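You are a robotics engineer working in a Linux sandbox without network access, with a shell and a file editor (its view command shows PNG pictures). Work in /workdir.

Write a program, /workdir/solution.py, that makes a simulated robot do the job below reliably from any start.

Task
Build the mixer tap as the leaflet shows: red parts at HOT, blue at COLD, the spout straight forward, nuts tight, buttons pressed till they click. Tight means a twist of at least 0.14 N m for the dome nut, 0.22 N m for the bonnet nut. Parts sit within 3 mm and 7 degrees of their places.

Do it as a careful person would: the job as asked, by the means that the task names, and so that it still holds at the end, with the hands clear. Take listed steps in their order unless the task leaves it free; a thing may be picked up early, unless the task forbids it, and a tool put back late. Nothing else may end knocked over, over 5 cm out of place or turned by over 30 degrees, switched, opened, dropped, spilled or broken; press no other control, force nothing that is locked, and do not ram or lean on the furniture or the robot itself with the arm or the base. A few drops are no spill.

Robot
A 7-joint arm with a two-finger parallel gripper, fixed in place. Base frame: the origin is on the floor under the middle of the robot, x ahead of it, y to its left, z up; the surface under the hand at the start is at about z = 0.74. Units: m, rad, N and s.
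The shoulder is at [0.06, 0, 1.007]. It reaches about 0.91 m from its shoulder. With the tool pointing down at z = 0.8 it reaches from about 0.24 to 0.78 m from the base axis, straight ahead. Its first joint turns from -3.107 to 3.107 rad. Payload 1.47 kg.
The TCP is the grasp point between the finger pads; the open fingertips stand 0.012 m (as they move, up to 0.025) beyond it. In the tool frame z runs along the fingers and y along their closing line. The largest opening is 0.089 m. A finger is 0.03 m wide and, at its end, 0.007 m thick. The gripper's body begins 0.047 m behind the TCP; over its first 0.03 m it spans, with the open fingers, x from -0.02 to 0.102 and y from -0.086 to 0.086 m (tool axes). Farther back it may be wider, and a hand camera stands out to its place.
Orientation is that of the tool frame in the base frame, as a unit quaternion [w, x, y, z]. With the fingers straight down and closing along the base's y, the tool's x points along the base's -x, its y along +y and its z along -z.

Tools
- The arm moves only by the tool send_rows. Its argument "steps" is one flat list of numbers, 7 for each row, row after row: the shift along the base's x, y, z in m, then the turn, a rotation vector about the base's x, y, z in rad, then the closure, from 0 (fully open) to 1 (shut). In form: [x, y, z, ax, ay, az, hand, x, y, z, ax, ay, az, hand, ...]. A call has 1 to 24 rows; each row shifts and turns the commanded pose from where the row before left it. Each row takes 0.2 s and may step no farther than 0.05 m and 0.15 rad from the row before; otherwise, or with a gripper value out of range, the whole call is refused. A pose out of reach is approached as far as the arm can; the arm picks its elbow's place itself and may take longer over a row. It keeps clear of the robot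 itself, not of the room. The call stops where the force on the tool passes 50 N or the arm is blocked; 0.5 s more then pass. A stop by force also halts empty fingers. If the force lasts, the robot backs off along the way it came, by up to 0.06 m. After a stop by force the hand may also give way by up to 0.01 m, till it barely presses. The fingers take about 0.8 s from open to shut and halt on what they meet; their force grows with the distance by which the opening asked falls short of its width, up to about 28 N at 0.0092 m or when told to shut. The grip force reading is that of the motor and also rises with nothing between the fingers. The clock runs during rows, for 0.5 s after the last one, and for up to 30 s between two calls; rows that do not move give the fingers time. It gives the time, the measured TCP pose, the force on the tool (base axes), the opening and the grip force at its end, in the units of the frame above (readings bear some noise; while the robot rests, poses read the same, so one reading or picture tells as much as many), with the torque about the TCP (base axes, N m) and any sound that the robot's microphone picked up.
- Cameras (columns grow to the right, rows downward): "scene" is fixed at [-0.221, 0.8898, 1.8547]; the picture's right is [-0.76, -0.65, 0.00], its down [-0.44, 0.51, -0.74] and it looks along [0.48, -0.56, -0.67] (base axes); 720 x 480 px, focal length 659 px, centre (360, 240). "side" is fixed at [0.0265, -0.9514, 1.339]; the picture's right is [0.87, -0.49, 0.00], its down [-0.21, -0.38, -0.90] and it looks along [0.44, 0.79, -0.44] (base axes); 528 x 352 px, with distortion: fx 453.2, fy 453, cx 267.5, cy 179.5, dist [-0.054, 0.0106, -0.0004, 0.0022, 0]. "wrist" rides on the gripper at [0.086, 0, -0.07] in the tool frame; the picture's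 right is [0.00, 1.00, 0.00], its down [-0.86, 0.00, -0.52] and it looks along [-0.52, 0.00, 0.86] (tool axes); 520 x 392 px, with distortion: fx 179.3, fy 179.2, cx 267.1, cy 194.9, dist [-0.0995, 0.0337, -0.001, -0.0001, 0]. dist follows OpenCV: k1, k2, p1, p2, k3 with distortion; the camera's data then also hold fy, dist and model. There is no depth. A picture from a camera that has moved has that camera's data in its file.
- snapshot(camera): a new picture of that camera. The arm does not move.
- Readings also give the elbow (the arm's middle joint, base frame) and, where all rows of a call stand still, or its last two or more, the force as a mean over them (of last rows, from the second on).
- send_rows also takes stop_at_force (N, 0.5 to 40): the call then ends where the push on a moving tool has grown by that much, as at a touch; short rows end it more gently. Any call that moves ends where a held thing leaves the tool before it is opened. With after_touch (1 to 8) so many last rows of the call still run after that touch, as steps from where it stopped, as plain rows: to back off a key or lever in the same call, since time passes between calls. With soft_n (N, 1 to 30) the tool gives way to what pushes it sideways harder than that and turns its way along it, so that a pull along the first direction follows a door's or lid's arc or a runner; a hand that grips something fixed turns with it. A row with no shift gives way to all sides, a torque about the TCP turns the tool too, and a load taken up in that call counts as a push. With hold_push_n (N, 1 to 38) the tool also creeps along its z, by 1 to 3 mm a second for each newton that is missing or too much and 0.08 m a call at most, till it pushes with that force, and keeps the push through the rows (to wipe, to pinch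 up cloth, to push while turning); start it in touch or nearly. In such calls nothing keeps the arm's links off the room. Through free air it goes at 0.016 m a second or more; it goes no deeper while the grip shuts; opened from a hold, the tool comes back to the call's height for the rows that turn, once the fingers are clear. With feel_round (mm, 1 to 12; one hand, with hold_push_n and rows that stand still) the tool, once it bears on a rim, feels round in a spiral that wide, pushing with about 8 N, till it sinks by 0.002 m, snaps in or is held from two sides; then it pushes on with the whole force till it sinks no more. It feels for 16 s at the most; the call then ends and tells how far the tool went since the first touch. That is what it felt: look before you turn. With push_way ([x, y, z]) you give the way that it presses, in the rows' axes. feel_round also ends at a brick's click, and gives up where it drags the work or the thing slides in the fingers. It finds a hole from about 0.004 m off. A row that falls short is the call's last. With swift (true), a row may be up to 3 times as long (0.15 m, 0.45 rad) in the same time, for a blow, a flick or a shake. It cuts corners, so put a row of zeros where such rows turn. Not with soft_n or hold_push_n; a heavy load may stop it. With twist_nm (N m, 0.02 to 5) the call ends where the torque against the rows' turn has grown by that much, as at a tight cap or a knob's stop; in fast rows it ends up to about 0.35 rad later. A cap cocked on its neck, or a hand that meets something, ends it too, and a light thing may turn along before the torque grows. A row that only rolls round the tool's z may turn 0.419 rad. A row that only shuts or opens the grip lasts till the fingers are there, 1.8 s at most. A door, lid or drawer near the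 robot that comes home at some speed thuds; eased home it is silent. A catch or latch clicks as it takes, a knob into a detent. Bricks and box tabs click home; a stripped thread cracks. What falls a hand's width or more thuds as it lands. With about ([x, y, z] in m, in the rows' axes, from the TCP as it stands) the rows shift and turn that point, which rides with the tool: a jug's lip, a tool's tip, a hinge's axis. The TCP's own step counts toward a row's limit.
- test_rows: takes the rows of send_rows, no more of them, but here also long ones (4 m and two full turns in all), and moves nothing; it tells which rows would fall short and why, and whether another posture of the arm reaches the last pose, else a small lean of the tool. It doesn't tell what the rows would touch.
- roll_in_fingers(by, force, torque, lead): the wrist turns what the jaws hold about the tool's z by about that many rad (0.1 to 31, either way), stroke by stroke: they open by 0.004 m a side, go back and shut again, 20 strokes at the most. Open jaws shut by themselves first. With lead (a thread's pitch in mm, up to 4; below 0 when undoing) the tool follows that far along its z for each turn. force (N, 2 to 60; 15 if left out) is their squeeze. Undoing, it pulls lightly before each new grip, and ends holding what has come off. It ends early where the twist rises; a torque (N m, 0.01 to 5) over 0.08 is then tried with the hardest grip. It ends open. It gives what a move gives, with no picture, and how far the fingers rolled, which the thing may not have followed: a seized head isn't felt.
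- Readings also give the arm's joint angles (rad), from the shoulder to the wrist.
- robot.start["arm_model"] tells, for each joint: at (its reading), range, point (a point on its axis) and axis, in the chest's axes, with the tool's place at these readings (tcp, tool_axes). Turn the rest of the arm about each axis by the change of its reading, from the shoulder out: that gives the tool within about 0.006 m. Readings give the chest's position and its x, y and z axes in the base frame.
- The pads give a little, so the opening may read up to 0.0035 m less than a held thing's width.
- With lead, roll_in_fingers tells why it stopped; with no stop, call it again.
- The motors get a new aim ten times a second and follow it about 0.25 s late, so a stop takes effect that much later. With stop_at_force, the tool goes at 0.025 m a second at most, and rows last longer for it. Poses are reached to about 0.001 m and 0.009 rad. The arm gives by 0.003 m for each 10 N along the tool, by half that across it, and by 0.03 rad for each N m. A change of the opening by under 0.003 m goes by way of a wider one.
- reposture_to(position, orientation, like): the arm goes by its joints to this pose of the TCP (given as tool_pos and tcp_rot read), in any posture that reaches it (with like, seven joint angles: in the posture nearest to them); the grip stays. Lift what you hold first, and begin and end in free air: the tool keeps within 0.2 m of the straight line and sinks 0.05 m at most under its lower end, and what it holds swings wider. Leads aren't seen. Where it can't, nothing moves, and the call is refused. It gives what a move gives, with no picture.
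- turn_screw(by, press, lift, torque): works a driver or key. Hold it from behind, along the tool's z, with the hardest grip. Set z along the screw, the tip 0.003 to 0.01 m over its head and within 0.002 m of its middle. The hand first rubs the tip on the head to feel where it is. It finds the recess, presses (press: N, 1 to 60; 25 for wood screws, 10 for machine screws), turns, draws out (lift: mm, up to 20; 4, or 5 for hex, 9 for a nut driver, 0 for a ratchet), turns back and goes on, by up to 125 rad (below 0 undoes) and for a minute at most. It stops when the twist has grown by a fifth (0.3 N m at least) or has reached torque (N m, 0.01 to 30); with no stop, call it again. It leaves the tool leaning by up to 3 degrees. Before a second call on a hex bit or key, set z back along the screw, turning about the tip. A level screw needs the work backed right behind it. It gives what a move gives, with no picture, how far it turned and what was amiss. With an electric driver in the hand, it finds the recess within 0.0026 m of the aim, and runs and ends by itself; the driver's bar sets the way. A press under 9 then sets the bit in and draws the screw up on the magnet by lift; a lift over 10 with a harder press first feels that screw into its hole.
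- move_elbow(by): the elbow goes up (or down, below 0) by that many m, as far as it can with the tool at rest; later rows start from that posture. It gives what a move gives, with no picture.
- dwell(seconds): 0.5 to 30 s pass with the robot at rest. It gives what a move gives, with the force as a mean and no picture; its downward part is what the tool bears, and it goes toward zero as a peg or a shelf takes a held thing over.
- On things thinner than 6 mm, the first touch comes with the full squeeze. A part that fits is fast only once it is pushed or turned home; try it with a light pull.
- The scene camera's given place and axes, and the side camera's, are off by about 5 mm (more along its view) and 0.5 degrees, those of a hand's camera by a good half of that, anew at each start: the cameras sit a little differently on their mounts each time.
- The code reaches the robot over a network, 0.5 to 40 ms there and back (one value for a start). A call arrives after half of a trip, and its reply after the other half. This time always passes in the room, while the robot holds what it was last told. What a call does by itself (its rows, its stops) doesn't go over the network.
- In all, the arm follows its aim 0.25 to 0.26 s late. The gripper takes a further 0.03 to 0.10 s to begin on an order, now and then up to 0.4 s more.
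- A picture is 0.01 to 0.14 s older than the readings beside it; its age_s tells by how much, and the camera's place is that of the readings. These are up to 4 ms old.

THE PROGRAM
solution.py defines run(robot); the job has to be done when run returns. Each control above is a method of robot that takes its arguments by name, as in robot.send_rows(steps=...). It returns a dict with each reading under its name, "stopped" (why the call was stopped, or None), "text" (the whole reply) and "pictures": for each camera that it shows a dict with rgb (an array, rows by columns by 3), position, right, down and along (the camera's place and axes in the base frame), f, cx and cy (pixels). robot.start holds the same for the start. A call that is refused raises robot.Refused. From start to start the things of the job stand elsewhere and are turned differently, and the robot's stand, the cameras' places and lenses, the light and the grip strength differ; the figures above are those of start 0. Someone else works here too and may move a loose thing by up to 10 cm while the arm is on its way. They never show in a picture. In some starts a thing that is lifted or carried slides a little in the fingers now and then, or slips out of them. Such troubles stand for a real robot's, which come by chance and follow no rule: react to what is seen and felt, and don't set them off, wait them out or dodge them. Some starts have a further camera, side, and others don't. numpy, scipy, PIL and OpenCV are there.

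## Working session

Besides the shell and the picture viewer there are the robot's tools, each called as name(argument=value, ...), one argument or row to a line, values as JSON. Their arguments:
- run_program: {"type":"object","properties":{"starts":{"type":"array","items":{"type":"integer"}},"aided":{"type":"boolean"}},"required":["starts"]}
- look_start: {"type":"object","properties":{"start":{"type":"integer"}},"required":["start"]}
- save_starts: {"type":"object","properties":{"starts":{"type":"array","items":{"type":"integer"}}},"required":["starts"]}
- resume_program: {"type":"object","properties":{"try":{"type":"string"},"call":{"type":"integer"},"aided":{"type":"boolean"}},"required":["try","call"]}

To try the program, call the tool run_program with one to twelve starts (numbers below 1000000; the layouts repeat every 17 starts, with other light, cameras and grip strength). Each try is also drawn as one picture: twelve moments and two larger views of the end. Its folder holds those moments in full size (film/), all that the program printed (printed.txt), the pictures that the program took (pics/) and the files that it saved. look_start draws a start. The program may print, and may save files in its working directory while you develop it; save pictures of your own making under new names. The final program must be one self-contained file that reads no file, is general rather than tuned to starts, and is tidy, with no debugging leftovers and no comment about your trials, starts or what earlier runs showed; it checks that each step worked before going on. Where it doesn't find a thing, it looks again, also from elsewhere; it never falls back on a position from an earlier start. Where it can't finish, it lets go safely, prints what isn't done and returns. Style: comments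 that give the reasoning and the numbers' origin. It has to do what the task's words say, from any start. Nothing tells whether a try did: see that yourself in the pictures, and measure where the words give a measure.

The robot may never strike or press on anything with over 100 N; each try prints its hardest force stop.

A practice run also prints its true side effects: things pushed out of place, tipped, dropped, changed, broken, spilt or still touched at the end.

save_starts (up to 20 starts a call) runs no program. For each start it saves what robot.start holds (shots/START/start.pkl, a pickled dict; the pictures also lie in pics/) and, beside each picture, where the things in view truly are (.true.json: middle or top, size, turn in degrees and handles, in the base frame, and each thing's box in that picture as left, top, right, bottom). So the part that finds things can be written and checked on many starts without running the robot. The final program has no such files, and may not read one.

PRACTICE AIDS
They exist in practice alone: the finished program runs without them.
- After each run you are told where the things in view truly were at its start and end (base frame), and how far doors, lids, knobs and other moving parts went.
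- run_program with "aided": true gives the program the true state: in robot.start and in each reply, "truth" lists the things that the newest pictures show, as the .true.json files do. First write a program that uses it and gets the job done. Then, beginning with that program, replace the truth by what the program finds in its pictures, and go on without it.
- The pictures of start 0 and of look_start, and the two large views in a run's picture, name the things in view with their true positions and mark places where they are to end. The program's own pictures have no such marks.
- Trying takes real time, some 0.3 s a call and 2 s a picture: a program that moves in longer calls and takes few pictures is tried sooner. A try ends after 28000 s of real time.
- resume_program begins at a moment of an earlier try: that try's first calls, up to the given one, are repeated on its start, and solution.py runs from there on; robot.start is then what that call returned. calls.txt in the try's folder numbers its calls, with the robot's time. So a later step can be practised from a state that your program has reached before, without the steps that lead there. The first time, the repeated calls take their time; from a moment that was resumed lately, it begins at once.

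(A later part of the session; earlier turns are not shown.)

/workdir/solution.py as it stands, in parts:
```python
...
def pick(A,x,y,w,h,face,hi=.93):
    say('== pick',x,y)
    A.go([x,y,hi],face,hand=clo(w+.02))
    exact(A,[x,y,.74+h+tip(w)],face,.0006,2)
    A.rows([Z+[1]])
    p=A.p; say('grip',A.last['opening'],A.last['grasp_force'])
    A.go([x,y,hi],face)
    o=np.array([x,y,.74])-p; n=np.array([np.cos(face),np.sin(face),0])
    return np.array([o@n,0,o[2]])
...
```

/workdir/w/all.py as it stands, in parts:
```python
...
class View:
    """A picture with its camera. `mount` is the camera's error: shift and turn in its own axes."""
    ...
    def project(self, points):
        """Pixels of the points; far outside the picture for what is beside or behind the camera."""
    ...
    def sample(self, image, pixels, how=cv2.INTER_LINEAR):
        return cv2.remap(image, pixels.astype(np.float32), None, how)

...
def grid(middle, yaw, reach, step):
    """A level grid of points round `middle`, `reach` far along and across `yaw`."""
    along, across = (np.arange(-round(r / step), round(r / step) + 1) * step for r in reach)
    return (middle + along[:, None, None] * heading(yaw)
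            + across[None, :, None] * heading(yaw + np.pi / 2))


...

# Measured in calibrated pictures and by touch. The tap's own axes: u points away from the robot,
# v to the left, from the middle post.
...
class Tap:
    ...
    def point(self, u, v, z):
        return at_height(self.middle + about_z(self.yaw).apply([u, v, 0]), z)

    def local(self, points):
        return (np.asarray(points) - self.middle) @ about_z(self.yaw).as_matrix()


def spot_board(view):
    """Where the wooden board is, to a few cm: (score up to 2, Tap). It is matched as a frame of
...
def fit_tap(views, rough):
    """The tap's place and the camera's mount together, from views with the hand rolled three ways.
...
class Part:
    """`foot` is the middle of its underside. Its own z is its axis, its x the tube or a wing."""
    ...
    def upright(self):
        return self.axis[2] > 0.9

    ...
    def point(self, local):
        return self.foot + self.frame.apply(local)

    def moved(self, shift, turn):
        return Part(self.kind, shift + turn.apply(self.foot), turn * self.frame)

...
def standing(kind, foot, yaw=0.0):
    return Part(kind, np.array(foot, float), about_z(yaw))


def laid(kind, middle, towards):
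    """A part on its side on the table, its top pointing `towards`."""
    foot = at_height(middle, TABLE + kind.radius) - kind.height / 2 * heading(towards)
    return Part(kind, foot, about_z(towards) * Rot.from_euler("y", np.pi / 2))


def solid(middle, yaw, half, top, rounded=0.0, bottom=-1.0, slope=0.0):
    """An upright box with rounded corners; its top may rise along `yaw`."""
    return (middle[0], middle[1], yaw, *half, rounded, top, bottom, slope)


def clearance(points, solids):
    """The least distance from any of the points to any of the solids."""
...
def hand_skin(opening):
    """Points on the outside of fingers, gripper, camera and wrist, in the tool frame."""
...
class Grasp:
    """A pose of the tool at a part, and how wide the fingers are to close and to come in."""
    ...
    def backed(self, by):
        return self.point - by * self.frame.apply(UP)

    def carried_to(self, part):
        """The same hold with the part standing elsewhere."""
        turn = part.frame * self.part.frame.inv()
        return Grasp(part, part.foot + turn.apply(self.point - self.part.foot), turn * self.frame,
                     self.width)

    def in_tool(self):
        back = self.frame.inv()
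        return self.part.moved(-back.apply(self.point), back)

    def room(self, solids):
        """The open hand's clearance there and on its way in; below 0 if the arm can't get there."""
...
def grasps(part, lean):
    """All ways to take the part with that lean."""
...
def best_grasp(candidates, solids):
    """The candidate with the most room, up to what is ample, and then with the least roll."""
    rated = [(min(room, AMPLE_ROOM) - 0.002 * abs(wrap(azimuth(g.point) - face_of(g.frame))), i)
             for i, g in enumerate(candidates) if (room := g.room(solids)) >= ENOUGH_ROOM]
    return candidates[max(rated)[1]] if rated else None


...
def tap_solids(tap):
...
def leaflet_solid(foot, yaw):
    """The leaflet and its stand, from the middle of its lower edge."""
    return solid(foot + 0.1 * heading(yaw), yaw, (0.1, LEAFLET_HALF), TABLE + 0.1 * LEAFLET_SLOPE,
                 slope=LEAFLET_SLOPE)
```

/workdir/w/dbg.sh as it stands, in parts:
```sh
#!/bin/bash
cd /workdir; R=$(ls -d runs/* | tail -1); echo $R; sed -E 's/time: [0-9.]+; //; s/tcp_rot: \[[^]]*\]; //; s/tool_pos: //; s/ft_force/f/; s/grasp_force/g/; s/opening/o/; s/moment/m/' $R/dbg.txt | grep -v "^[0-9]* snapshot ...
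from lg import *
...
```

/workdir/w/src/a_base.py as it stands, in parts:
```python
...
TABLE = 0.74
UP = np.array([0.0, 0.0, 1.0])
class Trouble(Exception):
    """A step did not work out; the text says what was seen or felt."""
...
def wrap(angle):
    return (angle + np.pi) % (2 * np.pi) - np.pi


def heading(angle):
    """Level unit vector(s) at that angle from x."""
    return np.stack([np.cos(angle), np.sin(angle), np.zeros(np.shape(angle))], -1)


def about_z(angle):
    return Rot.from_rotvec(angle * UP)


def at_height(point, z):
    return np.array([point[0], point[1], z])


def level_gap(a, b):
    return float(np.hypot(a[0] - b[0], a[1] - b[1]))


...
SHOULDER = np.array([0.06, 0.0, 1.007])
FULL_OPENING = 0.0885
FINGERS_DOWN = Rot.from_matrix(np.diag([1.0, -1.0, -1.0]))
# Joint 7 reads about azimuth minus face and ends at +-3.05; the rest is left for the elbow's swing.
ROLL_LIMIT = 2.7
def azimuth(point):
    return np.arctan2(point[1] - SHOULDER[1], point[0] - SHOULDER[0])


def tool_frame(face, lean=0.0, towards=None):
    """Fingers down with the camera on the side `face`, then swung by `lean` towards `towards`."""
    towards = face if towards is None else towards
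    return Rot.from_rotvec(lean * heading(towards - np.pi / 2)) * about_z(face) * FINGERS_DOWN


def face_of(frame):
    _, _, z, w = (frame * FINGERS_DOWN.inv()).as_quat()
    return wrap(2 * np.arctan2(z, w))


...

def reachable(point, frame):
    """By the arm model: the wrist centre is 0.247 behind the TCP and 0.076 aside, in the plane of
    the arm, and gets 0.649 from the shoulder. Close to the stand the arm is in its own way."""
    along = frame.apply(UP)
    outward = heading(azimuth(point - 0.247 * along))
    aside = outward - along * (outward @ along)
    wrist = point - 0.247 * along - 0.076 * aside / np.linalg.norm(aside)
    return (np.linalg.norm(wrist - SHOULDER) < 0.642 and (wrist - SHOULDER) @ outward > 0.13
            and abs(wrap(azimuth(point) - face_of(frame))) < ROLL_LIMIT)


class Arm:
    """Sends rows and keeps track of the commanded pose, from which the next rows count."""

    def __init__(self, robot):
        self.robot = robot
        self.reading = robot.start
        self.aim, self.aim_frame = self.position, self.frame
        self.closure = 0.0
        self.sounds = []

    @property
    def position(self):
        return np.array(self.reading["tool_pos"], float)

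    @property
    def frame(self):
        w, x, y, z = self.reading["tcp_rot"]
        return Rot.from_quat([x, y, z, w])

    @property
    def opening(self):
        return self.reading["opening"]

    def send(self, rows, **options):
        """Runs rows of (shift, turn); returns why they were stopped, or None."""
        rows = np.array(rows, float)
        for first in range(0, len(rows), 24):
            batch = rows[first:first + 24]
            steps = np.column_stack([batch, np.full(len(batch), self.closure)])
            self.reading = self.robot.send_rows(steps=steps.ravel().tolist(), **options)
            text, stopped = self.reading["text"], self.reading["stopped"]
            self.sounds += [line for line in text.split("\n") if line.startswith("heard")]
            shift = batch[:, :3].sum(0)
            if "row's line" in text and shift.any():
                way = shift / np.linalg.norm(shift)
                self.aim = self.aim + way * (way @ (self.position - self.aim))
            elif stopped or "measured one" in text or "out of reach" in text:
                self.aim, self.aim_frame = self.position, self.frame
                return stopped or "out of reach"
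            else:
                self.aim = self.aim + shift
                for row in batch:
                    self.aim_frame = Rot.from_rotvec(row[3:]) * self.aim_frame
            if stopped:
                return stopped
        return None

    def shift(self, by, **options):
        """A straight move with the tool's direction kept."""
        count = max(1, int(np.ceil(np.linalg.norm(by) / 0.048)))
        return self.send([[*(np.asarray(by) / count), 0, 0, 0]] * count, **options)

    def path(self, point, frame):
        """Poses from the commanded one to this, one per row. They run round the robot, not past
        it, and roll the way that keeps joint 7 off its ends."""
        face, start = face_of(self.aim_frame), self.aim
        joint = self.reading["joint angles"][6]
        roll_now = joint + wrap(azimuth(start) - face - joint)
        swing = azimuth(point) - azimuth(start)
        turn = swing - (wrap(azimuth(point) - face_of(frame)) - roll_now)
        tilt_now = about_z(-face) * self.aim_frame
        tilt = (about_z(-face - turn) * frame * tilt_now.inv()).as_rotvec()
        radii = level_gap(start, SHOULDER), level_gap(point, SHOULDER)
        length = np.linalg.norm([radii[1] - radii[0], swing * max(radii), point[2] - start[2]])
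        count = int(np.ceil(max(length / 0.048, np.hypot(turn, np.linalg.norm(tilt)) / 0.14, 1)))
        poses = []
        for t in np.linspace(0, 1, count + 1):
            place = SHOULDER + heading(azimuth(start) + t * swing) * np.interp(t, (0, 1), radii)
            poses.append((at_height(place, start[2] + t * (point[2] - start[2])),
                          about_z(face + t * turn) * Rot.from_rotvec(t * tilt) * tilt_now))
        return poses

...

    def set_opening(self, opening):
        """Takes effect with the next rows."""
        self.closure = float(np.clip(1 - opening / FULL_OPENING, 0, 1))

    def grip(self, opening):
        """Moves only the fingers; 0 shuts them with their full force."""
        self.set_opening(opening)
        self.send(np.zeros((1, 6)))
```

```bash
cd /workdir/w/src; python3 - <<'EOF'
s=open('a_base.py').read()
a=s.index('    def path(self'); b=s.index('    def set_opening')
s=s[:a]+'''    def path(self, point, frame, height=None):
        """Poses from the commanded one to this: directly, or up to `height`, across and down.

        They run round the robot, not past it, and roll the way that keeps joint 7 off its ends.
        """
        face, start = face_of(self.aim_frame), self.aim
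        swing = azimuth(point) - azimuth(start)
        turn = swing - (wrap(azimuth(point) - face_of(frame)) - self.roll)
        tilt_now = about_z(-face) * self.aim_frame
        tilt = (about_z(-face - turn) * frame * tilt_now.inv()).as_rotvec()
        radii = level_gap(start, SHOULDER), level_gap(point, SHOULDER)
        levels = (start[2], point[2]) if height is None else (height, height)
        length = np.linalg.norm([radii[1] - radii[0], swing * max(radii), levels[1] - levels[0]])
        count = int(np.ceil(max(length / 0.047, np.hypot(turn, np.linalg.norm(tilt)) / 0.14, 1)))
        across = []
        for t in np.linspace(0, 1, count + 1):
            outward, radius = heading(azimuth(start) + t * swing), np.interp(t, (0, 1), radii)
            place = at_height(SHOULDER + radius * outward, np.interp(t, (0, 1), levels))
            turned = about_z(face + t * turn) * Rot.from_rotvec(t * tilt) * tilt_now
            while stretch(place, turned) > ARM_LENGTH:   # the higher it goes, the less far it reaches
                place = place - 0.003 * outward
            across.append((place, turned))

        def leg(a, b, held):
            return [(p, held) for p in np.linspace(a, b, int(np.linalg.norm(b - a) / 0.045) + 2)]

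        # A corner is in the list twice; the pause keeps the lagging arm from cutting it.
        up = leg(start, across[0][0], self.aim_frame) if height is not None else [(start, self.aim_frame)]
        down = leg(across[-1][0], point, frame) if height is not None else [(point, frame)]
        return up, across, down

    def follow(self, legs):
        poses = [pose for leg in legs for pose in leg]
        rows = []
        for (p, a), (q, b) in zip(poses, poses[1:]):
            count = int(np.linalg.norm(q - p) / 0.0495) + 1
            rows += [np.concatenate([q - p, (b * a.inv()).as_rotvec()]) / count] * count
        moving = np.abs(rows).max(1) > 1e-6
        stopped = self.send([row for i, row in enumerate(rows)
                             if moving[i] or (i and moving[i - 1] and moving[i:].any())] or rows[:1])
        if stopped:
            raise Trouble(f"a free move was stopped: {stopped}")

'''+s[b:]
a=s.index('def reachable'); b=s.index('class Arm')
s=s[:a]+'''def wrist_centre(point, frame):
    """By the arm model it is 0.247 behind the TCP and 0.076 aside, in the plane of the arm."""
    along = frame.apply(UP)
    outward = heading(azimuth(point - 0.247 * along))
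    aside = outward - along * (outward @ along)
    return point - 0.247 * along - 0.076 * aside / np.linalg.norm(aside)


def stretch(point, frame):
    return np.linalg.norm(wrist_centre(point, frame) - SHOULDER)


def reachable(point, frame):
    """Not too far, not so near that the arm is in its own way, and within joint 7's range."""
    return (stretch(point, frame) <= ARM_LENGTH
            and (wrist_centre(point, frame) - SHOULDER) @ heading(azimuth(point)) > 0.13
            and abs(wrap(azimuth(point) - face_of(frame))) < ROLL_LIMIT)


'''+s[b:]
s=s.replace("FULL_OPENING = 0.0885\n","ARM_LENGTH = 0.645   # shoulder to wrist centre; the arm model gives 0.649 when it is stretched\nFULL_OPENING = 0.0885\n")
s=s.replace('''    def send(self''','''    @property
    def roll(self):
        """Azimuth minus face of the commanded pose, counted on as joint 7 does."""
        joint = self.reading["joint angles"][6]
        return joint + wrap(azimuth(self.aim) - face_of(self.aim_frame) - joint)

    def send(self''')
open('a_base.py','w').write(s)
EOF
cat > e_job.py <<'EOF'
# ---------------------------------------------------------------------------------------------
# The job
# ---------------------------------------------------------------------------------------------

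@dataclass(frozen=True)
class Thread:
    turn: float    # from resting on the thread to tight
    tight: float   # the twist that the task asks for
    twist: float   # the twist aimed at: half as much again, yet under where the fingers slip
    seat: float    # height of the nut's foot when it is tight


PITCH = 0.0015
THREADS = {DOME: Thread(37.0, 0.14, 0.23, 0.861), BONNET: Thread(19.0, 0.22, 0.33, 0.824)}
# Nothing loose is taller than a cartridge, so above this the hand is safe from what was moved.
OVER_LOOSE_PARTS = TABLE + 0.074
TRAVEL_ROOM = 0.015
TRIES = 6


class Job:
    def __init__(self, robot):
        self.robot, self.arm = robot, Arm(robot)
        self.mount = np.zeros(6)
        self.tap, self.hot_side = None, 1
        self.fixed = []    # solids of the tap, the wall and the leaflet
        self.others = []   # solids of loose things that are no part of the tap
        self.loose = []    # parts on the table
        self.fitted = []   # parts on the tap
        self.held = None   # the Grasp in force

    # ----- moving and looking -----

    def solids(self, but=None):
        return self.fixed + self.others + [s for part in self.loose + self.fitted
                                           if part is not but for s in part.solids()]

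    def travel(self, point, frame):
        """Goes there by the lowest way that keeps the hand and what it holds clear of everything."""
        arm = self.arm
        opening = self.held.width if self.held else max(arm.opening, FULL_OPENING * (1 - arm.closure))
        skin = hand_skin(round(opening, 3))
        if self.held:
            skin = np.vstack([skin, self.held.in_tool().skin()])
        solids = self.solids() + [solid(point, 0, (2, 2), OVER_LOOSE_PARTS)]
        lowest = max(arm.aim[2], point[2])
        for height in (None, *np.arange(lowest, max(lowest, 1.05) + 0.01, 0.015)):
            legs = arm.path(point, frame, height)
            if all(clearance(p + f.apply(skin), solids) >= TRAVEL_ROOM for p, f in legs[1]):
                return arm.follow(legs)
        raise Trouble("no free way for the hand")

    def look(self):
        picture = self.robot.snapshot(camera="wrist")["pictures"]["wrist"]
        return View(picture, self.mount)

    def look_down_at(self, point, height=0.31):
        """A picture with the point in the clear upper half, as nearly from above as the arm can."""
        for lean in sorted(np.arange(-0.3, 1.05, 0.1), key=lambda lean: abs(lean - 0.21)):
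            frame = tool_frame(azimuth(point), lean)
            eye = at_height(point, TABLE + height) - height * np.tan(lean - 0.2) * heading(azimuth(point))
            place = eye - frame.apply([0.086, 0, -0.07])
            if reachable(place, frame) and clearance(
                    place + frame.apply(hand_skin(FULL_OPENING)), self.solids()) > TRAVEL_ROOM:
                self.arm.set_opening(FULL_OPENING)
                self.travel(place, frame)
                return self.look()
        return None

    def find_tap(self):
        """Finds the tap body, calibrates the hand's camera on it and reads where HOT is."""
        pictures = self.robot.start["pictures"]
        spots = [spot_board(View(pictures[name], on_hand=name == "wrist")) for name in ("scene", "wrist")]
        for attempt in range(3):
            rough = max(spots, key=lambda spot: spot[0])[1]
            side = np.sign(self.arm.roll)
            # First from the front, for the labels; then from close above with the hand rolled.
            self.arm.follow(self.arm.path(rough.point(-0.12, 0, 0.98),
                                          tool_frame(azimuth(rough.middle) - side * 2.6)))
            views = [self.look()]
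            for roll in (-1.5, 0, 1.5):
                self.arm.follow(self.arm.path(rough.point(0, 0, 0.92), tool_frame(rough.yaw + side * roll)))
                views.append(self.look())
            spots = [spot_board(view) for view in views[1:]]
            self.tap, self.mount, share = fit_tap(views, max(spots, key=lambda spot: spot[0])[1])
            say('tap', self.tap, self.mount * 1e3, share)  #D
            if share > 0.7:   # a true fit has 0.85 or more
                self.fixed = tap_solids(self.tap)
                return views
        raise Trouble("the tap body was not found")

    # ----- taking and putting down -----

    def take(self, part, choose):
        """Looks at the part from over it and takes it with the grasp that `choose(part)` gives."""
        arm = self.arm
        for _ in range(4):
            grasp = choose(part)
            if grasp is None:
                raise Trouble(f"the hand has no room at the {part.kind}")
            arm.set_opening(grasp.opening)
            self.travel(grasp.backed(HOVER), grasp.frame)
            seen = self.look_closely(part)
            shifted = level_gap(seen.foot, part.foot)
            self.loose[self.loose.index(part)] = part = seen
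            grasp = min(grasps(part, grasp.lean), key=lambda g: (g.frame * grasp.frame.inv()).magnitude())
            if shifted < 0.008 and grasp.room(self.solids(but=part)) > ENOUGH_ROOM / 2:
                break
        else:
            raise Trouble(f"the {part.kind} was never twice in the same place")
        # Down to just over the part, then feeling the way: it may have been moved since the look.
        guarded = part.kind.height - part.kind.tips + 0.008
        arm.follow(arm.path(grasp.backed(guarded), grasp.frame))
        if arm.shift(grasp.point - arm.aim, stop_at_force=6):
            arm.shift(grasp.backed(HOVER) - grasp.point)
            raise Trouble(f"a finger met something at the {part.kind}")
        arm.grip(0)
        say('grip', part.kind, arm.opening, arm.reading['grasp_force'])  #D
        if not -0.0035 < arm.opening - grasp.width < 0.002:
            arm.grip(grasp.opening)
            arm.shift(grasp.backed(HOVER) - grasp.point)
            raise Trouble(f"the fingers did not find the {part.kind}")
        # The pads centre it along their closing line; the other ways it is where the tool found it.
        closing = grasp.frame.apply([0, 1, 0])
        error = arm.position - grasp.point
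        self.held = Grasp(part, grasp.point + error - closing * (closing @ error), grasp.frame, grasp.width)
        self.loose.remove(part)
        if grasp.lean > 0.1:
            arm.shift(0.025 * UP)
            arm.shift(grasp.backed(HOVER / 2) - grasp.point)

    def let_go(self):
        self.arm.grip(self.held.opening)
        self.held = None

    def foot_height(self):
        """Of the part in the hand."""
        return self.arm.position[2] + self.arm.frame.apply(self.held.in_tool().foot)[2]

    def put_down(self, part):
        """Sets what is held on the table, to stand or lie as `part` does."""
        arm, there = self.arm, self.held.carried_to(part)
        self.travel(there.point + 0.012 * UP, there.frame)
        self.look_in_hand()
        arm.shift(-0.02 * UP, stop_at_force=3)
        self.let_go()
        self.loose.append(part)
        arm.shift(there.backed(HOVER) - there.point)

    # ----- getting a part ready -----

    def places(self, kind, v):
        """The ways a part may sit on the tap: the leaflet has a wing of each handle towards COLD."""
        if kind is SPOUT:
            yaws = [np.pi]
        elif kind is HANDLE:
            yaws = np.radians([0, 120, 240]) - self.hot_side * np.pi / 2
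        else:
            yaws = np.radians(np.arange(0, 360, 10))
        return [standing(kind, self.tap.point(0, v, kind.rest), self.tap.yaw + yaw) for yaw in yaws]

    def fitting_grasp(self, part, solids=None):
        """A grasp from straight above with which the part can go on the tap, or None."""
        if not part.upright:
            return None
        candidates = grasps(part, 0.0)
        if part.kind is SPOUT:   # joint 7 can't bring the camera to the nozzle's side there
            candidates = [g for g in candidates if g.frame.apply([1, 0, 0]) @ heading(part.yaw) < 0]
        return best_grasp(candidates, self.solids(but=part) if solids is None else solids)

    def finished_solids(self, but):
        """What will be in the way once the whole tap is built."""
        built = [self.places(kind, v)[0] for kind, v in self.steps()]
        return self.solids(but) + [s for part in built for s in part.solids()]

    def turning_grasp(self, part, solids):
        """For a part on its side: from beyond its top, so that a quarter turn stands it up."""
        return best_grasp([grasps(part, lean)[0] for lean in (1.0, 1.1, 0.9)], solids)

    def free_place(self, grasp, stand_up):
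        """The nearest place to put the part so that its next grasp has ample room."""
        part, solids = grasp.part, self.finished_solids(but=grasp.part)
        spots = grid(self.tap.point(-0.06, 0, TABLE), self.tap.yaw, (0.17, 0.5), 0.035).reshape(-1, 3)
        for spot in sorted(spots, key=lambda spot: level_gap(spot, part.foot)):
            if level_gap(spot, SHOULDER) > 0.66 or clearance(spot + 0.005 * UP, solids) < 0.05:
                continue
            for turn in sorted(np.radians(np.arange(-180, 180, 20)), key=abs):
                turn = about_z(turn + azimuth(spot) - azimuth(part.foot))
                if part.upright:
                    there = Part(part.kind, spot, turn * part.frame)
                elif stand_up:
                    quarter = Rot.from_rotvec(np.cross(part.axis, UP) * np.pi / 2)
                    there = Part(part.kind, spot, turn * quarter * part.frame)
                else:
                    there = laid(part.kind, spot, np.arctan2(*turn.apply(part.axis)[1::-1]))
                u, v, _ = self.tap.local(there.skin()).T
                if (u.min() > TABLE_U[0] + 0.03 and abs(v).max() < TABLE_V - 0.05
                        and clearance(there.skin(), solids) > 0.025
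                        and grasp.carried_to(there).room(solids) > AMPLE_ROOM):
                    later = (self.fitting_grasp if there.upright else self.turning_grasp)(there, solids)
                    if later and later.room(solids) > AMPLE_ROOM:
                        return there
        return None

    def move_to_free_place(self, part):
        """Brings a part one step nearer to being ready: within reach, into the open, or upright."""
        def choose(part):
            solids = self.solids(but=part)
            if part.lying and (grasp := self.turning_grasp(part, solids)):
                return grasp
            found = [grasp for lean in (0.0, 0.3, 0.45, 0.6, 0.7, 0.8, 0.9, 1.0)
                     if (grasp := best_grasp(grasps(part, lean), solids))]
            return max(found, key=lambda g: min(g.room(solids), AMPLE_ROOM) - 0.005 * g.lean, default=None)

        say('== move', part.kind, self.tap.local(part.foot).round(3))  #D
        self.take(part, choose)
        part = self.held.part
        stand_up = part.lying and self.held.frame.apply(UP) @ part.axis < -0.7
        self.put_down(self.free_place(self.held, stand_up) or part)

    def clear_the_way(self):
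        """Moves what the finished tap, and its spout above all, would leave no room to take."""
        for _ in range(2 * len(self.loose)):
            waiting = [part for part in self.loose if part.kind not in (RING, SPOUT) and not any(
                g.room(self.finished_solids(but=part)) > 2 * ENOUGH_ROOM for g in grasps(part, 0.0))
                and abs(self.tap.local(part.foot)[1]) < 0.2]
            if not waiting:
                return
            self.attempt(self.move_to_free_place, waiting[0])

    # ----- fitting -----

    def lower_onto(self, place):
        """Lowers the held part to where it rests on the tap, trying round if it catches on top."""
        arm, kind = self.arm, place.kind
        clear = max(kind.catch, STEM_TOP if kind in (BONNET, BELL) else POST_TOP if kind in (RING, SPOUT) else 0)
        there = self.held.carried_to(place)
        self.travel(there.point + (clear + 0.012 - kind.rest) * UP, there.frame)
        self.look_in_hand()
        there = self.held.carried_to(place)
        # It is least sure how the part sits along the pads, so that way is tried first.
        offsets = [(0, 0), (0, 0), (1, 0), (-1, 0), (0, 1), (0, -1), (2, 0), (-2, 0), (1.5, 1.5),
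                   (-1.5, -1.5), (1.5, -1.5), (-1.5, 1.5), (3.2, 0), (-3.2, 0)]
        lift = clear + 0.005
        for x, y in offsets:
            aim = there.point + there.frame.apply([0.001 * x, 0.001 * y, 0])
            arm.shift(aim + (lift - kind.rest) * UP - arm.aim)
            arm.shift(at_height(0.6 * (aim - arm.position), 0))   # so much of a pose's error lasts
            for push in (kind.push, 1.5 * kind.push, 2 * kind.push):
                stopped = arm.shift((kind.rest - 0.005 - self.foot_height()) * UP, stop_at_force=push)
                height = self.foot_height()
                say('lower', kind, (x, y), push, 'above rest %.1f' % (1e3 * (height - kind.rest)), 'err', ((arm.position - aim) * 1e3).round(1)[:2], arm.reading['ft_force'], arm.sounds[-1:])  #D
                if stopped and "force" not in stopped:
                    raise Trouble(f"the {kind} was lost: {stopped}")
                if height < kind.rest + 0.002:
                    return
                if height > kind.catch - 0.002:
                    break
            else:
                return   # it is well on and only binds; let go, it slides down
            lift = height + 0.004
        raise Trouble(f"the {kind} would not go on")

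    def turn_nut(self, angle, per_row, twist):
        """Turns clockwise and follows the thread down. Returns the turn and if the twist ended it."""
        arm, count = self.arm, int(np.ceil(angle / per_row))
        before, step = arm.roll, angle / count
        stopped = arm.send([[0, 0, -PITCH * step / (2 * np.pi), 0, 0, -step]] * count, twist_nm=twist)
        say('turn', '%.2f of %.2f' % (arm.roll - before, angle), stopped, arm.reading['moment'], arm.reading['ft_force'], arm.reading['grasp_force'], arm.position[2], arm.sounds[-1:])  #D
        if stopped and "torque" not in stopped:
            raise Trouble(f"turning a nut was stopped: {stopped}")
        return arm.roll - before, bool(stopped)

    def wind_back(self, axis, squeeze):
        """Takes a new hold on the nut with the wrist's whole range to turn."""
        arm, width = self.arm, self.held.width
        arm.grip(width + 0.008)
        count = int(np.ceil((arm.roll + ROLL_LIMIT) / 0.41))
        if count > 0:
            arm.send([[0, 0, 0, 0, 0, (arm.roll + ROLL_LIMIT) / count]] * count)
        arm.follow(arm.path(at_height(axis, arm.aim[2]), tool_frame(face_of(arm.aim_frame))))
        arm.grip(width - 0.0092 * squeeze if squeeze < 1 else 0)

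    def screw_down(self, place):
        """Runs the nut down with a light grip, which can't strip it, then tightens it slowly."""
        arm, thread, turned = self.arm, THREADS[place.kind], 0.0
        arm.shift(-0.0005 * UP)
        while turned < thread.turn + 15:
            turn, met = self.turn_nut(ROLL_LIMIT - arm.roll, 0.41, 0.12)
            turned += turn
            if met or turned > thread.turn + 7:
                self.wind_back(place.foot, 1)
                turn, met = self.turn_nut(1.5, 0.07, thread.twist)
                turned += turn
                say('tightened', place.kind, turned)  #D
                # Weak fingers slip before the twist aimed at; then the reading tells what it is.
                if met or arm.reading["moment"][2] > 1.2 * thread.tight:
                    return turned
            self.wind_back(place.foot, 0.6)
        raise Trouble(f"the {place.kind} did not get tight")

    def straighten_spout(self):
        """Tightening drags the spout along; fingers that close on the tube bring it back."""
        arm = self.arm
        arm.set_opening(0.05)
        self.travel(self.tap.point(-0.11, 0, 0.92), tool_frame(self.tap.yaw))
        self.tell()  #D
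        arm.shift((0.877 - arm.aim[2]) * UP, stop_at_force=6)
        arm.grip(SPOUT.width - 0.003)
        say('straighten', arm.opening, arm.reading['ft_force'])  #D
        arm.grip(0.035)
        arm.shift(0.05 * UP)
        self.tell()  #D

    def fit(self, kind, v):
        """One step of the leaflet."""
        arm = self.arm
        say('== fit', kind, v)  #D
        for _ in range(4):
            parts = [part for part in self.loose if part.kind == kind]
            if not parts:
                raise Trouble(f"no {kind} was found")
            ready = [part for part in parts if self.fitting_grasp(part)]
            if ready:
                break
            self.move_to_free_place(parts[0])
        else:
            raise Trouble(f"the {kind} could not be brought to hand")
        self.take(min(ready, key=lambda part: level_gap(part.foot, self.tap.point(0, v, 0))),
                  self.fitting_grasp)
        solids = self.solids()
        choices = [self.held.carried_to(place) for place in self.places(kind, v)]
        if kind in THREADS:   # with the wrist wound back, ready to turn
            place = min((g for g in choices if reachable(g.point, g.frame)),
                        key=lambda g: wrap(azimuth(g.point) - face_of(g.frame))).part
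        else:
            place = (best_grasp(choices, solids) or max(choices, key=lambda g: g.room(solids))).part
        self.lower_onto(place)
        if kind in THREADS:
            self.screw_down(place)
            place = standing(kind, at_height(place.foot, THREADS[kind].seat))
        self.let_go()
        say('released', arm.sounds[-2:])  #D
        self.fitted.append(place)
        arm.shift((0.955 - arm.aim[2]) * UP)
        self.tell()  #D
        if kind is DOME:
            self.straighten_spout()

    def steps(self):
        hot, cold = self.hot_side * SEAT_V, -self.hot_side * SEAT_V
        pairs = (CARTRIDGES, [BONNET] * 2, [BELL] * 2, [HANDLE] * 2, BUTTONS)
        return [(RING, 0), (SPOUT, 0), (DOME, 0)] + [step for pair in pairs for step in zip(pair, (hot, cold))]

    def recover(self):
        """After a trouble: puts down what is still held, and looks how things lie now."""
        arm = self.arm
        if self.held and arm.opening > self.held.width - 0.005:
            arm.shift(max(0.0, 0.9 - self.foot_height()) * UP)
            self.put_down(self.free_place(self.held, False) or self.held.part)
        self.held = None
        self.survey()

    def attempt(self, action, *arguments):
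        try:
            action(*arguments)
            return True
        except Trouble as trouble:
            print(f"Trouble: {trouble}; looking again.")
            say('TROUBLE', trouble, self.arm.sounds[-2:])  #D
            self.recover()
            return False

    def build(self):
        self.survey(self.find_tap())
        self.clear_the_way()
        for kind, v in self.steps():
            if not any(self.attempt(self.fit, kind, v) for _ in range(TRIES)):
                raise Trouble(f"the {kind} could not be fitted")


def run(robot):
    job = Job(robot)
    try:
        job.build()
        print("The tap is built.")
    except Trouble as trouble:
        print(f"Not done: {trouble}.")
EOF
cd ..; cat > dev_tail.py <<'EOF'


# ---- development only ----
import pickle, time, traceback
np.set_printoptions(suppress=True, linewidth=200, precision=4, legacy='1.25')
LOG = []
def say(*a):
    print('[%d]' % len(LOG), *a, file=open('dbg.txt', 'a'))
class Proxy:
    def __init__(s, r): s.r = r; s.start = r.start; s.Refused = r.Refused; s.truth = r.start.get('truth'); s.last = r.start
    def __getattr__(s, name):
        def call(**k):
            r = getattr(s.r, name)(**k)
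            who = [f.name for f in traceback.extract_stack()[-4:-1]]
            LOG.append(((name, {a: b for a, b in k.items() if a != 'steps'}, who), r))
            if 'pictures' in r and r['pictures']: s.truth = r.get('truth')
            if 'tool_pos' in r: s.last = r
            t = r['text']
            if 'heard' in t or 'out of reach' in t or (r.get('stopped') and not k.keys() & {'stop_at_force', 'twist_nm'}):
                say('  NOTE', who, [l for l in t.split('\n') if l.startswith(('heard', 'stopped', 'time', 'opening')) or 'reach' in l])
            return r
        return call
def tell(self):
    self.look()
    for t in self.robot.truth or []:
        l = self.tap.local(t['centre'])
        if abs(l[0]) < .1 and abs(l[1]) < .12 and l[2] > .8 and ('spout' in t['name'] or level_gap(t['centre'], self.arm.aim) < .03 or abs(l[1]) < .02 and self.arm.aim[2] < .94):
            say('   true', t['name'][:6], (l * 1e3).round(0)[:2], t['foot_top_z'][0], 'yaw', round((t['yaw'] - np.degrees(self.tap.yaw) + 180) % 360 - 180, 1), 'tilt', t['tilt'])
Job.tell = tell
_run = run
def run(robot):
    t0 = time.time(); p = Proxy(robot)
    try: _run(p)
    except Exception: say(traceback.format_exc()); raise
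    finally:
        say('END time', p.last['time'], 'wall', time.time() - t0); pickle.dump(LOG, open('log.pkl', 'wb'))
EOF
cat > stub.py <<'EOF'


def from_truth(t, view):
    n=t['name']; c=np.array(t['centre']); y=np.radians(t['yaw']); z=t['foot_top_z'][0]
    if 'leaf' in n or 'block' in n or z>.8 or z<.7: return None
    if t['tilt']>10 and not('valv' in n and abs(c[0]-.475)+abs(c[1]-.228)<.004): say('TILTED',t); return None
    if 'spout' in n: return standing(SPOUT,at_height(c+.0712*heading(y+np.pi/2),.74),y-np.pi/2)
    if 'handle' in n: return standing(HANDLE,at_height(c-.005*heading(y),.74),y)
    k={'bear':RING,'dome':DOME,'valv':CARTRIDGES,'bonn':BONNET,'bell':BELL,'inde':BUTTONS}[n[:4]]
    if isinstance(k,list):
        rgb=view.sample(view.rgb,view.project(at_height(c,.755)+np.random.default_rng(0).uniform(-.012,.012,(20,20,3)))).reshape(-1,3)+10
        red=((rgb[:,0]>1.7*rgb[:,1])).sum(); blue=((rgb[:,2]>1.3*rgb[:,0])&(rgb[:,2]>1.1*rgb[:,1])).sum()
        if max(red,blue)<8: return None
        k=k[0] if red>blue else k[1]
    if t['tilt']>45: return laid(k,c,np.radians(112))
    return standing(k,at_height(c,.74))
def survey(self, views=()):
    if len(self.fixed)==len(tap_solids(self.tap)):
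        self.fixed.append(leaflet_solid(self.tap.point(.17,0,0),self.tap.yaw))
    self.loose=[]; leaf=None
    for u,v in [(-.13,.36),(-.13,.12),(-.13,-.12),(-.13,-.36),(.15,-.42),(.12,-.24),(.08,0),(.12,.24),(.15,.42)][::1 if self.tap.local(self.arm.aim)[1]>0 else -1]:
        view=self.look_down_at(self.tap.point(u,v,TABLE))
        if view is None: say('no view',u,v); continue
        for t in self.robot.truth:
            if 'block' in t['name']: self.others=[solid(t['centre'],np.radians(t['yaw']),(.06,.025),.762)]
            if 'leaf' in t['name']: leaf=t
            p=from_truth(t,view)
            if p and all(level_gap(p.foot,q.foot)>.005 for q in self.loose): self.loose.append(p)
    if leaf:
        y=np.radians(leaf['yaw']+90); f=np.array(leaf['centre'])-.101*heading(y); self.fixed[-1]=leaflet_solid(f,y); say('leaf',self.tap.local(f),np.degrees(y-self.tap.yaw),leaf['size'])
    say('survey',len(self.loose),[str(p.kind) for p in self.loose if p.kind.colour])
def look_closely(self, part):
    view=self.look()
    P=[p for p in (from_truth(t,view) for t in self.robot.truth) if p and p.kind==part.kind]
    p=min(P,key=lambda p:level_gap(p.foot,part.foot),default=None)
    if p is None or level_gap(p.foot,part.foot)>.12: raise Trouble('not seen '+str(part.kind))
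    if level_gap(p.foot,part.foot)>.004: say('MOVED',part.kind,p.foot-part.foot)
    return p
def look_in_hand(self):
    self.look(); a=self.arm; h=self.held.in_tool().moved(a.position,a.frame)
    c=h.point([.0712 if h.kind is SPOUT else 0,0,.0235 if h.kind is SPOUT else h.kind.height/2])
    T=[t for t in self.robot.truth if h.kind.name.split()[-1 if h.kind.name[0] in 'csh' or 'butt' in h.kind.name else 0] in t['name'] and 'block' not in t['name']]
    t=min(T,key=lambda t:np.linalg.norm(c-t['centre']),default=None)
    if t: say('inhand',h.kind,(a.frame.inv().apply(t['centre']-c)*1e3).round(1),'tilt',t['tilt'],'open',a.opening)
Job.survey=survey; Job.look_closely=look_closely; Job.look_in_hand=look_in_hand
EOF
cat > mk.sh <<'EOF'
#!/bin/bash
cd /workdir/w
case $1 in
 stub) cat src/*.py stub.py dev_tail.py > ../solution.py;;
 dev) cat src/*.py dev_tail.py > ../solution.py;;
 final) cat src/*.py | grep -v '#D$' > ../solution.py;;
esac
python3 -m py_compile ../solution.py && wc -l ../solution.py
EOF
bash mk.sh stub
```

```text
1123 ../solution.py
```

run_program(
  starts=[13,2,0],
  aided=true,
)

```text
start 13: the program ran to its end; ended at 557 s after 387 calls; force stops 0; side effects: none; picture: runs/015_start13/film.png
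truly, at the start (base frame, m): bearing ring middle [0.452, 0.181, 0.745], turned 132.0 degrees; swing spout middle [0.624, -0.419, 0.763], turned 74.0 degrees; valve cartridge middle [0.649, 0.081, 0.777], turned -44.0 degrees; bell cover middle [0.427, 0.029, 0.755], turned 163.0 degrees; three-wing handle middle [0.475, -0.375, 0.75], turned -172.0 degrees; valve cartridge middle [0.633, 0.198, 0.777], turned 75.0 degrees; bell cover middle [0.636, -0.108, 0.755], turned 103.0 degrees; three-wing handle middle [0.575, -0.283, 0.75], turned 171.0 degrees; dome nut middle [0.412, -0.109, 0.75], turned 174.0 degrees; bonnet nut middle [0.447, 0.098, 0.753], turned 77.0 degrees; index button middle [0.4, 0.276, 0.746], turned 162.0 degrees; bonnet nut middle [0.477, -0.246, 0.753], turned -176.0 degrees; index button middle [0.533, 0.353, 0.746], turned 96.0 degrees
truly, at the end (base frame, m): bearing ring middle [0.55, -0.02, 0.821], turned 20.0 degrees; swing spout middle [0.479, -0.021, 0.848], turned -90.0 degrees; valve cartridge middle [0.55, 0.056, 0.845], turned -43.0 degrees; bell cover middle [0.549, 0.055, 0.839], turned 156.0 degrees; three-wing handle middle [0.545, -0.094, 0.864], turned 149.0 degrees; valve cartridge middle [0.55, -0.096, 0.845], turned 45.0 degrees; bell cover middle [0.55, -0.097, 0.839], turned -156.0 degrees; three-wing handle middle [0.55, 0.051, 0.864], turned -90.0 degrees; dome nut middle [0.55, -0.02, 0.871], turned 2.0 degrees; bonnet nut middle [0.55, 0.056, 0.837], turned -143.0 degrees; index button middle [0.55, 0.056, 0.881], turned 162.0 degrees; bonnet nut middle [0.55, -0.096, 0.837], turned -21.0 degrees; index button middle [0.55, -0.096, 0.881], turned 76.0 degrees; tap leaflet middle [0.798, -0.042, 0.873],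 turned -95.0 degrees; cartridge block middle [0.595, 0.29, 0.751], turned -90.0 degrees
Trouble: the fingers did not find the spout; looking again.
Trouble: the fingers did not find the spout; looking again.
The tap is built.

start 2: the program ran to its end; ended at 480 s after 330 calls; force stops 0; side effects: none; picture: runs/015_start2/film.png
truly, at the start (base frame, m): bearing ring middle [0.331, 0.372, 0.745], turned 57.0 degrees; swing spout middle [0.489, -0.371, 0.763], turned 162.0 degrees; valve cartridge middle [0.446, 0.317, 0.777], turned -155.0 degrees; bell cover middle [0.598, 0.228, 0.755], turned 12.0 degrees; three-wing handle middle [0.654, -0.045, 0.75], turned 57.0 degrees; valve cartridge middle [0.448, 0.101, 0.777], turned -127.0 degrees; bell cover middle [0.444, 0.03, 0.755], turned -24.0 degrees; three-wing handle middle [0.626, -0.146, 0.75], turned 24.0 degrees; dome nut middle [0.353, -0.021, 0.75], turned 82.0 degrees; bonnet nut middle [0.484, 0.21, 0.753], turned 169.0 degrees; index button middle [0.397, 0.337, 0.746], turned -46.0 degrees; bonnet nut middle [0.441, -0.102, 0.753], turned 167.0 degrees; index button middle [0.502, 0.431, 0.746], turned 66.0 degrees
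truly, at the end (base frame, m): bearing ring middle [0.55, 0.03, 0.821], turned 7.0 degrees; swing spout middle [0.479, 0.03, 0.848], turned -90.0 degrees; valve cartridge middle [0.549, 0.106, 0.845], turned 175.0 degrees; bell cover middle [0.55, 0.105, 0.839], turned -7.0 degrees; three-wing handle middle [0.545, 0.109, 0.864], turned 150.0 degrees; valve cartridge middle [0.55, -0.046, 0.845], turned 174.0 degrees; bell cover middle [0.55, -0.047, 0.839], turned -88.0 degrees; three-wing handle middle [0.555, -0.043, 0.864], turned 30.0 degrees; dome nut middle [0.55, 0.03, 0.871], turned -10.0 degrees; bonnet nut middle [0.55, 0.106, 0.837], turned -30.0 degrees; index button middle [0.549, 0.106, 0.881], turned -46.0 degrees; bonnet nut middle [0.55, -0.046, 0.837], turned -60.0 degrees; index button middle [0.55, -0.046, 0.881], turned 16.0 degrees; tap leaflet middle [0.831, 0.125, 0.873], turned -91.0 degrees; cartridge block middle [0.595, 0.34, 0.751], turned -90.0 degrees
Trouble: the fingers did not find the spout; looking again.
The tap is built.

start 0: the program ran to its end; ended at 551 s after 393 calls; force stops 0; side effects: none; picture: runs/015_start0/film.png
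truly, at the start (base frame, m): bearing ring middle [0.373, -0.023, 0.745], turned -122.0 degrees; swing spout middle [0.4, -0.312, 0.763], turned -59.0 degrees; valve cartridge middle [0.331, 0.245, 0.777], turned 58.0 degrees; bell cover middle [0.251, 0.197, 0.755], turned -134.0 degrees; three-wing handle middle [0.537, -0.215, 0.75], turned 34.0 degrees; valve cartridge middle [0.475, 0.228, 0.751], turned 22.0 degrees; bell cover middle [0.665, -0.454, 0.755], turned 13.0 degrees; three-wing handle middle [0.614, -0.031, 0.75], turned -46.0 degrees; dome nut middle [0.297, -0.111, 0.75], turned -69.0 degrees; bonnet nut middle [0.324, 0.074, 0.753], turned -176.0 degrees; index button middle [0.626, 0.301, 0.746], turned 144.0 degrees; bonnet nut middle [0.31, -0.201, 0.753], turned -142.0 degrees; index button middle [0.675, 0.421, 0.746], turned 32.0 degrees
truly, at the end (base frame, m): bearing ring middle [0.5, 0.03, 0.821], turned 8.0 degrees; swing spout middle [0.429, 0.03, 0.848], turned -90.0 degrees; valve cartridge middle [0.5, 0.107, 0.845], turned 28.0 degrees; bell cover middle [0.5, 0.107, 0.839], turned -145.0 degrees; three-wing handle middle [0.505, -0.043, 0.864], turned 31.0 degrees; valve cartridge middle [0.5, -0.046, 0.845], turned 172.0 degrees; bell cover middle [0.501, -0.046, 0.839], turned 12.0 degrees; three-wing handle middle [0.496, 0.109, 0.864], turned 150.0 degrees; dome nut middle [0.5, 0.03, 0.871], turned 111.0 degrees; bonnet nut middle [0.5, 0.106, 0.837], turned -51.0 degrees; index button middle [0.5, 0.107, 0.881], turned 144.0 degrees; bonnet nut middle [0.5, -0.046, 0.837], turned 23.0 degrees; index button middle [0.5, -0.046, 0.881], turned -8.0 degrees; tap leaflet middle [0.766, 0.044, 0.873], turned -89.0 degrees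; cartridge block middle [0.545, 0.34, 0.751], turned -90.0 degrees
Trouble: the fingers did not find the spout; looking again.
Trouble: the fingers did not find the spout; looking again.
The tap is built.
```

```bash
cd /workdir; for r in $(ls -d runs/015*); do echo "### $r"; tail -n 12 $r/dbg.txt | cut -c1-200; done
```

```text
### runs/015_start0
[385] grip blue button 0.0179 27.7
[387] inhand blue button [ 0.1 -0.3 -0.6] tilt 0 open 0.0179
[390]   NOTE ['lower_onto', 'shift', 'send'] ['time: 549.3', 'opening: 0.0179', 'heard: snap', "stopped in row 1: the force on the tool changed by as much as was asked; the commanded pose now lies on 
[390] lower blue button (0, 0) 6 above rest 0.0 err [0.6 0.4] [-0.2, 0.7, 1.0] ['heard: snap']
[391] released ['heard: snap', 'heard: snap']
[393]    true swing  [-71.   0.] 0.822 yaw -89.9 tilt 2
[393]    true three- [  5. -73.] 0.854 yaw 31.1 tilt 0
[393]    true valve  [  0. -76.] 0.808 yaw 172.1 tilt 0
[393]    true bell c [  1. -76.] 0.824 yaw 12.1 tilt 0
[393]    true bonnet [  0. -76.] 0.824 yaw 23.1 tilt 0
[393]    true index  [  0. -76.] 0.875 yaw -7.9 tilt 0
[393] END time 551.1 wall 818.8605813980103
### runs/015_start13
[379] grip blue button 0.0179 22.1
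[381] inhand blue button [-0.3 -0.7  0.1] tilt 0 open 0.0179
[384]   NOTE ['lower_onto', 'shift', 'send'] ['time: 555.3', 'opening: 0.0179', 'heard: snap', "stopped in row 1: the force on the tool changed by as much as was asked; the commanded pose now lies on 
[384] lower blue button (0, 0) 6 above rest 0.1 err [0.3 0.5] [-0.4, -0.6, 1.8] ['heard: snap']
[385] released ['heard: snap', 'heard: snap']
[387]    true swing  [-71.  -0.] 0.822 yaw -90.0 tilt 2
[387]    true three- [ -5. -73.] 0.854 yaw 149.0 tilt 0
[387]    true valve  [  0. -75.] 0.808 yaw 45.0 tilt 0
[387]    true bell c [  0. -76.] 0.824 yaw -156.0 tilt 0
[387]    true bonnet [  0. -75.] 0.824 yaw -21.0 tilt 0
[387]    true index  [  0. -75.] 0.875 yaw 76.0 tilt 0
[387] END time 557.1 wall 786.7568981647491
### runs/015_start2
[322] grip blue button 0.0179 27.8
[324] inhand blue button [-0.5  0.1 -0.7] tilt 0 open 0.0179
[327]   NOTE ['lower_onto', 'shift', 'send'] ['time: 478.1', 'opening: 0.0179', 'heard: snap', "stopped in row 1: the force on the tool changed by as much as was asked; the commanded pose now lies on 
[327] lower blue button (0, 0) 6 above rest 0.1 err [ 0.3 -0.1] [0.5, 0.5, 1.3] ['heard: snap']
[328] released ['heard: snap', 'heard: snap']
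[330]    true swing  [-71.   1.] 0.822 yaw -90.3 tilt 2
[330]    true valve  [ -0. -76.] 0.808 yaw 173.7 tilt 0
[330]    true bell c [ -0. -77.] 0.824 yaw -88.3 tilt 0
[330]    true three- [  5. -73.] 0.854 yaw 29.7 tilt 0
[330]    true bonnet [ -0. -76.] 0.824 yaw -60.3 tilt 0
[330]    true index  [ -0. -76.] 0.875 yaw 15.7 tilt 0
[330] END time 480.0 wall 707.9780170917511
```

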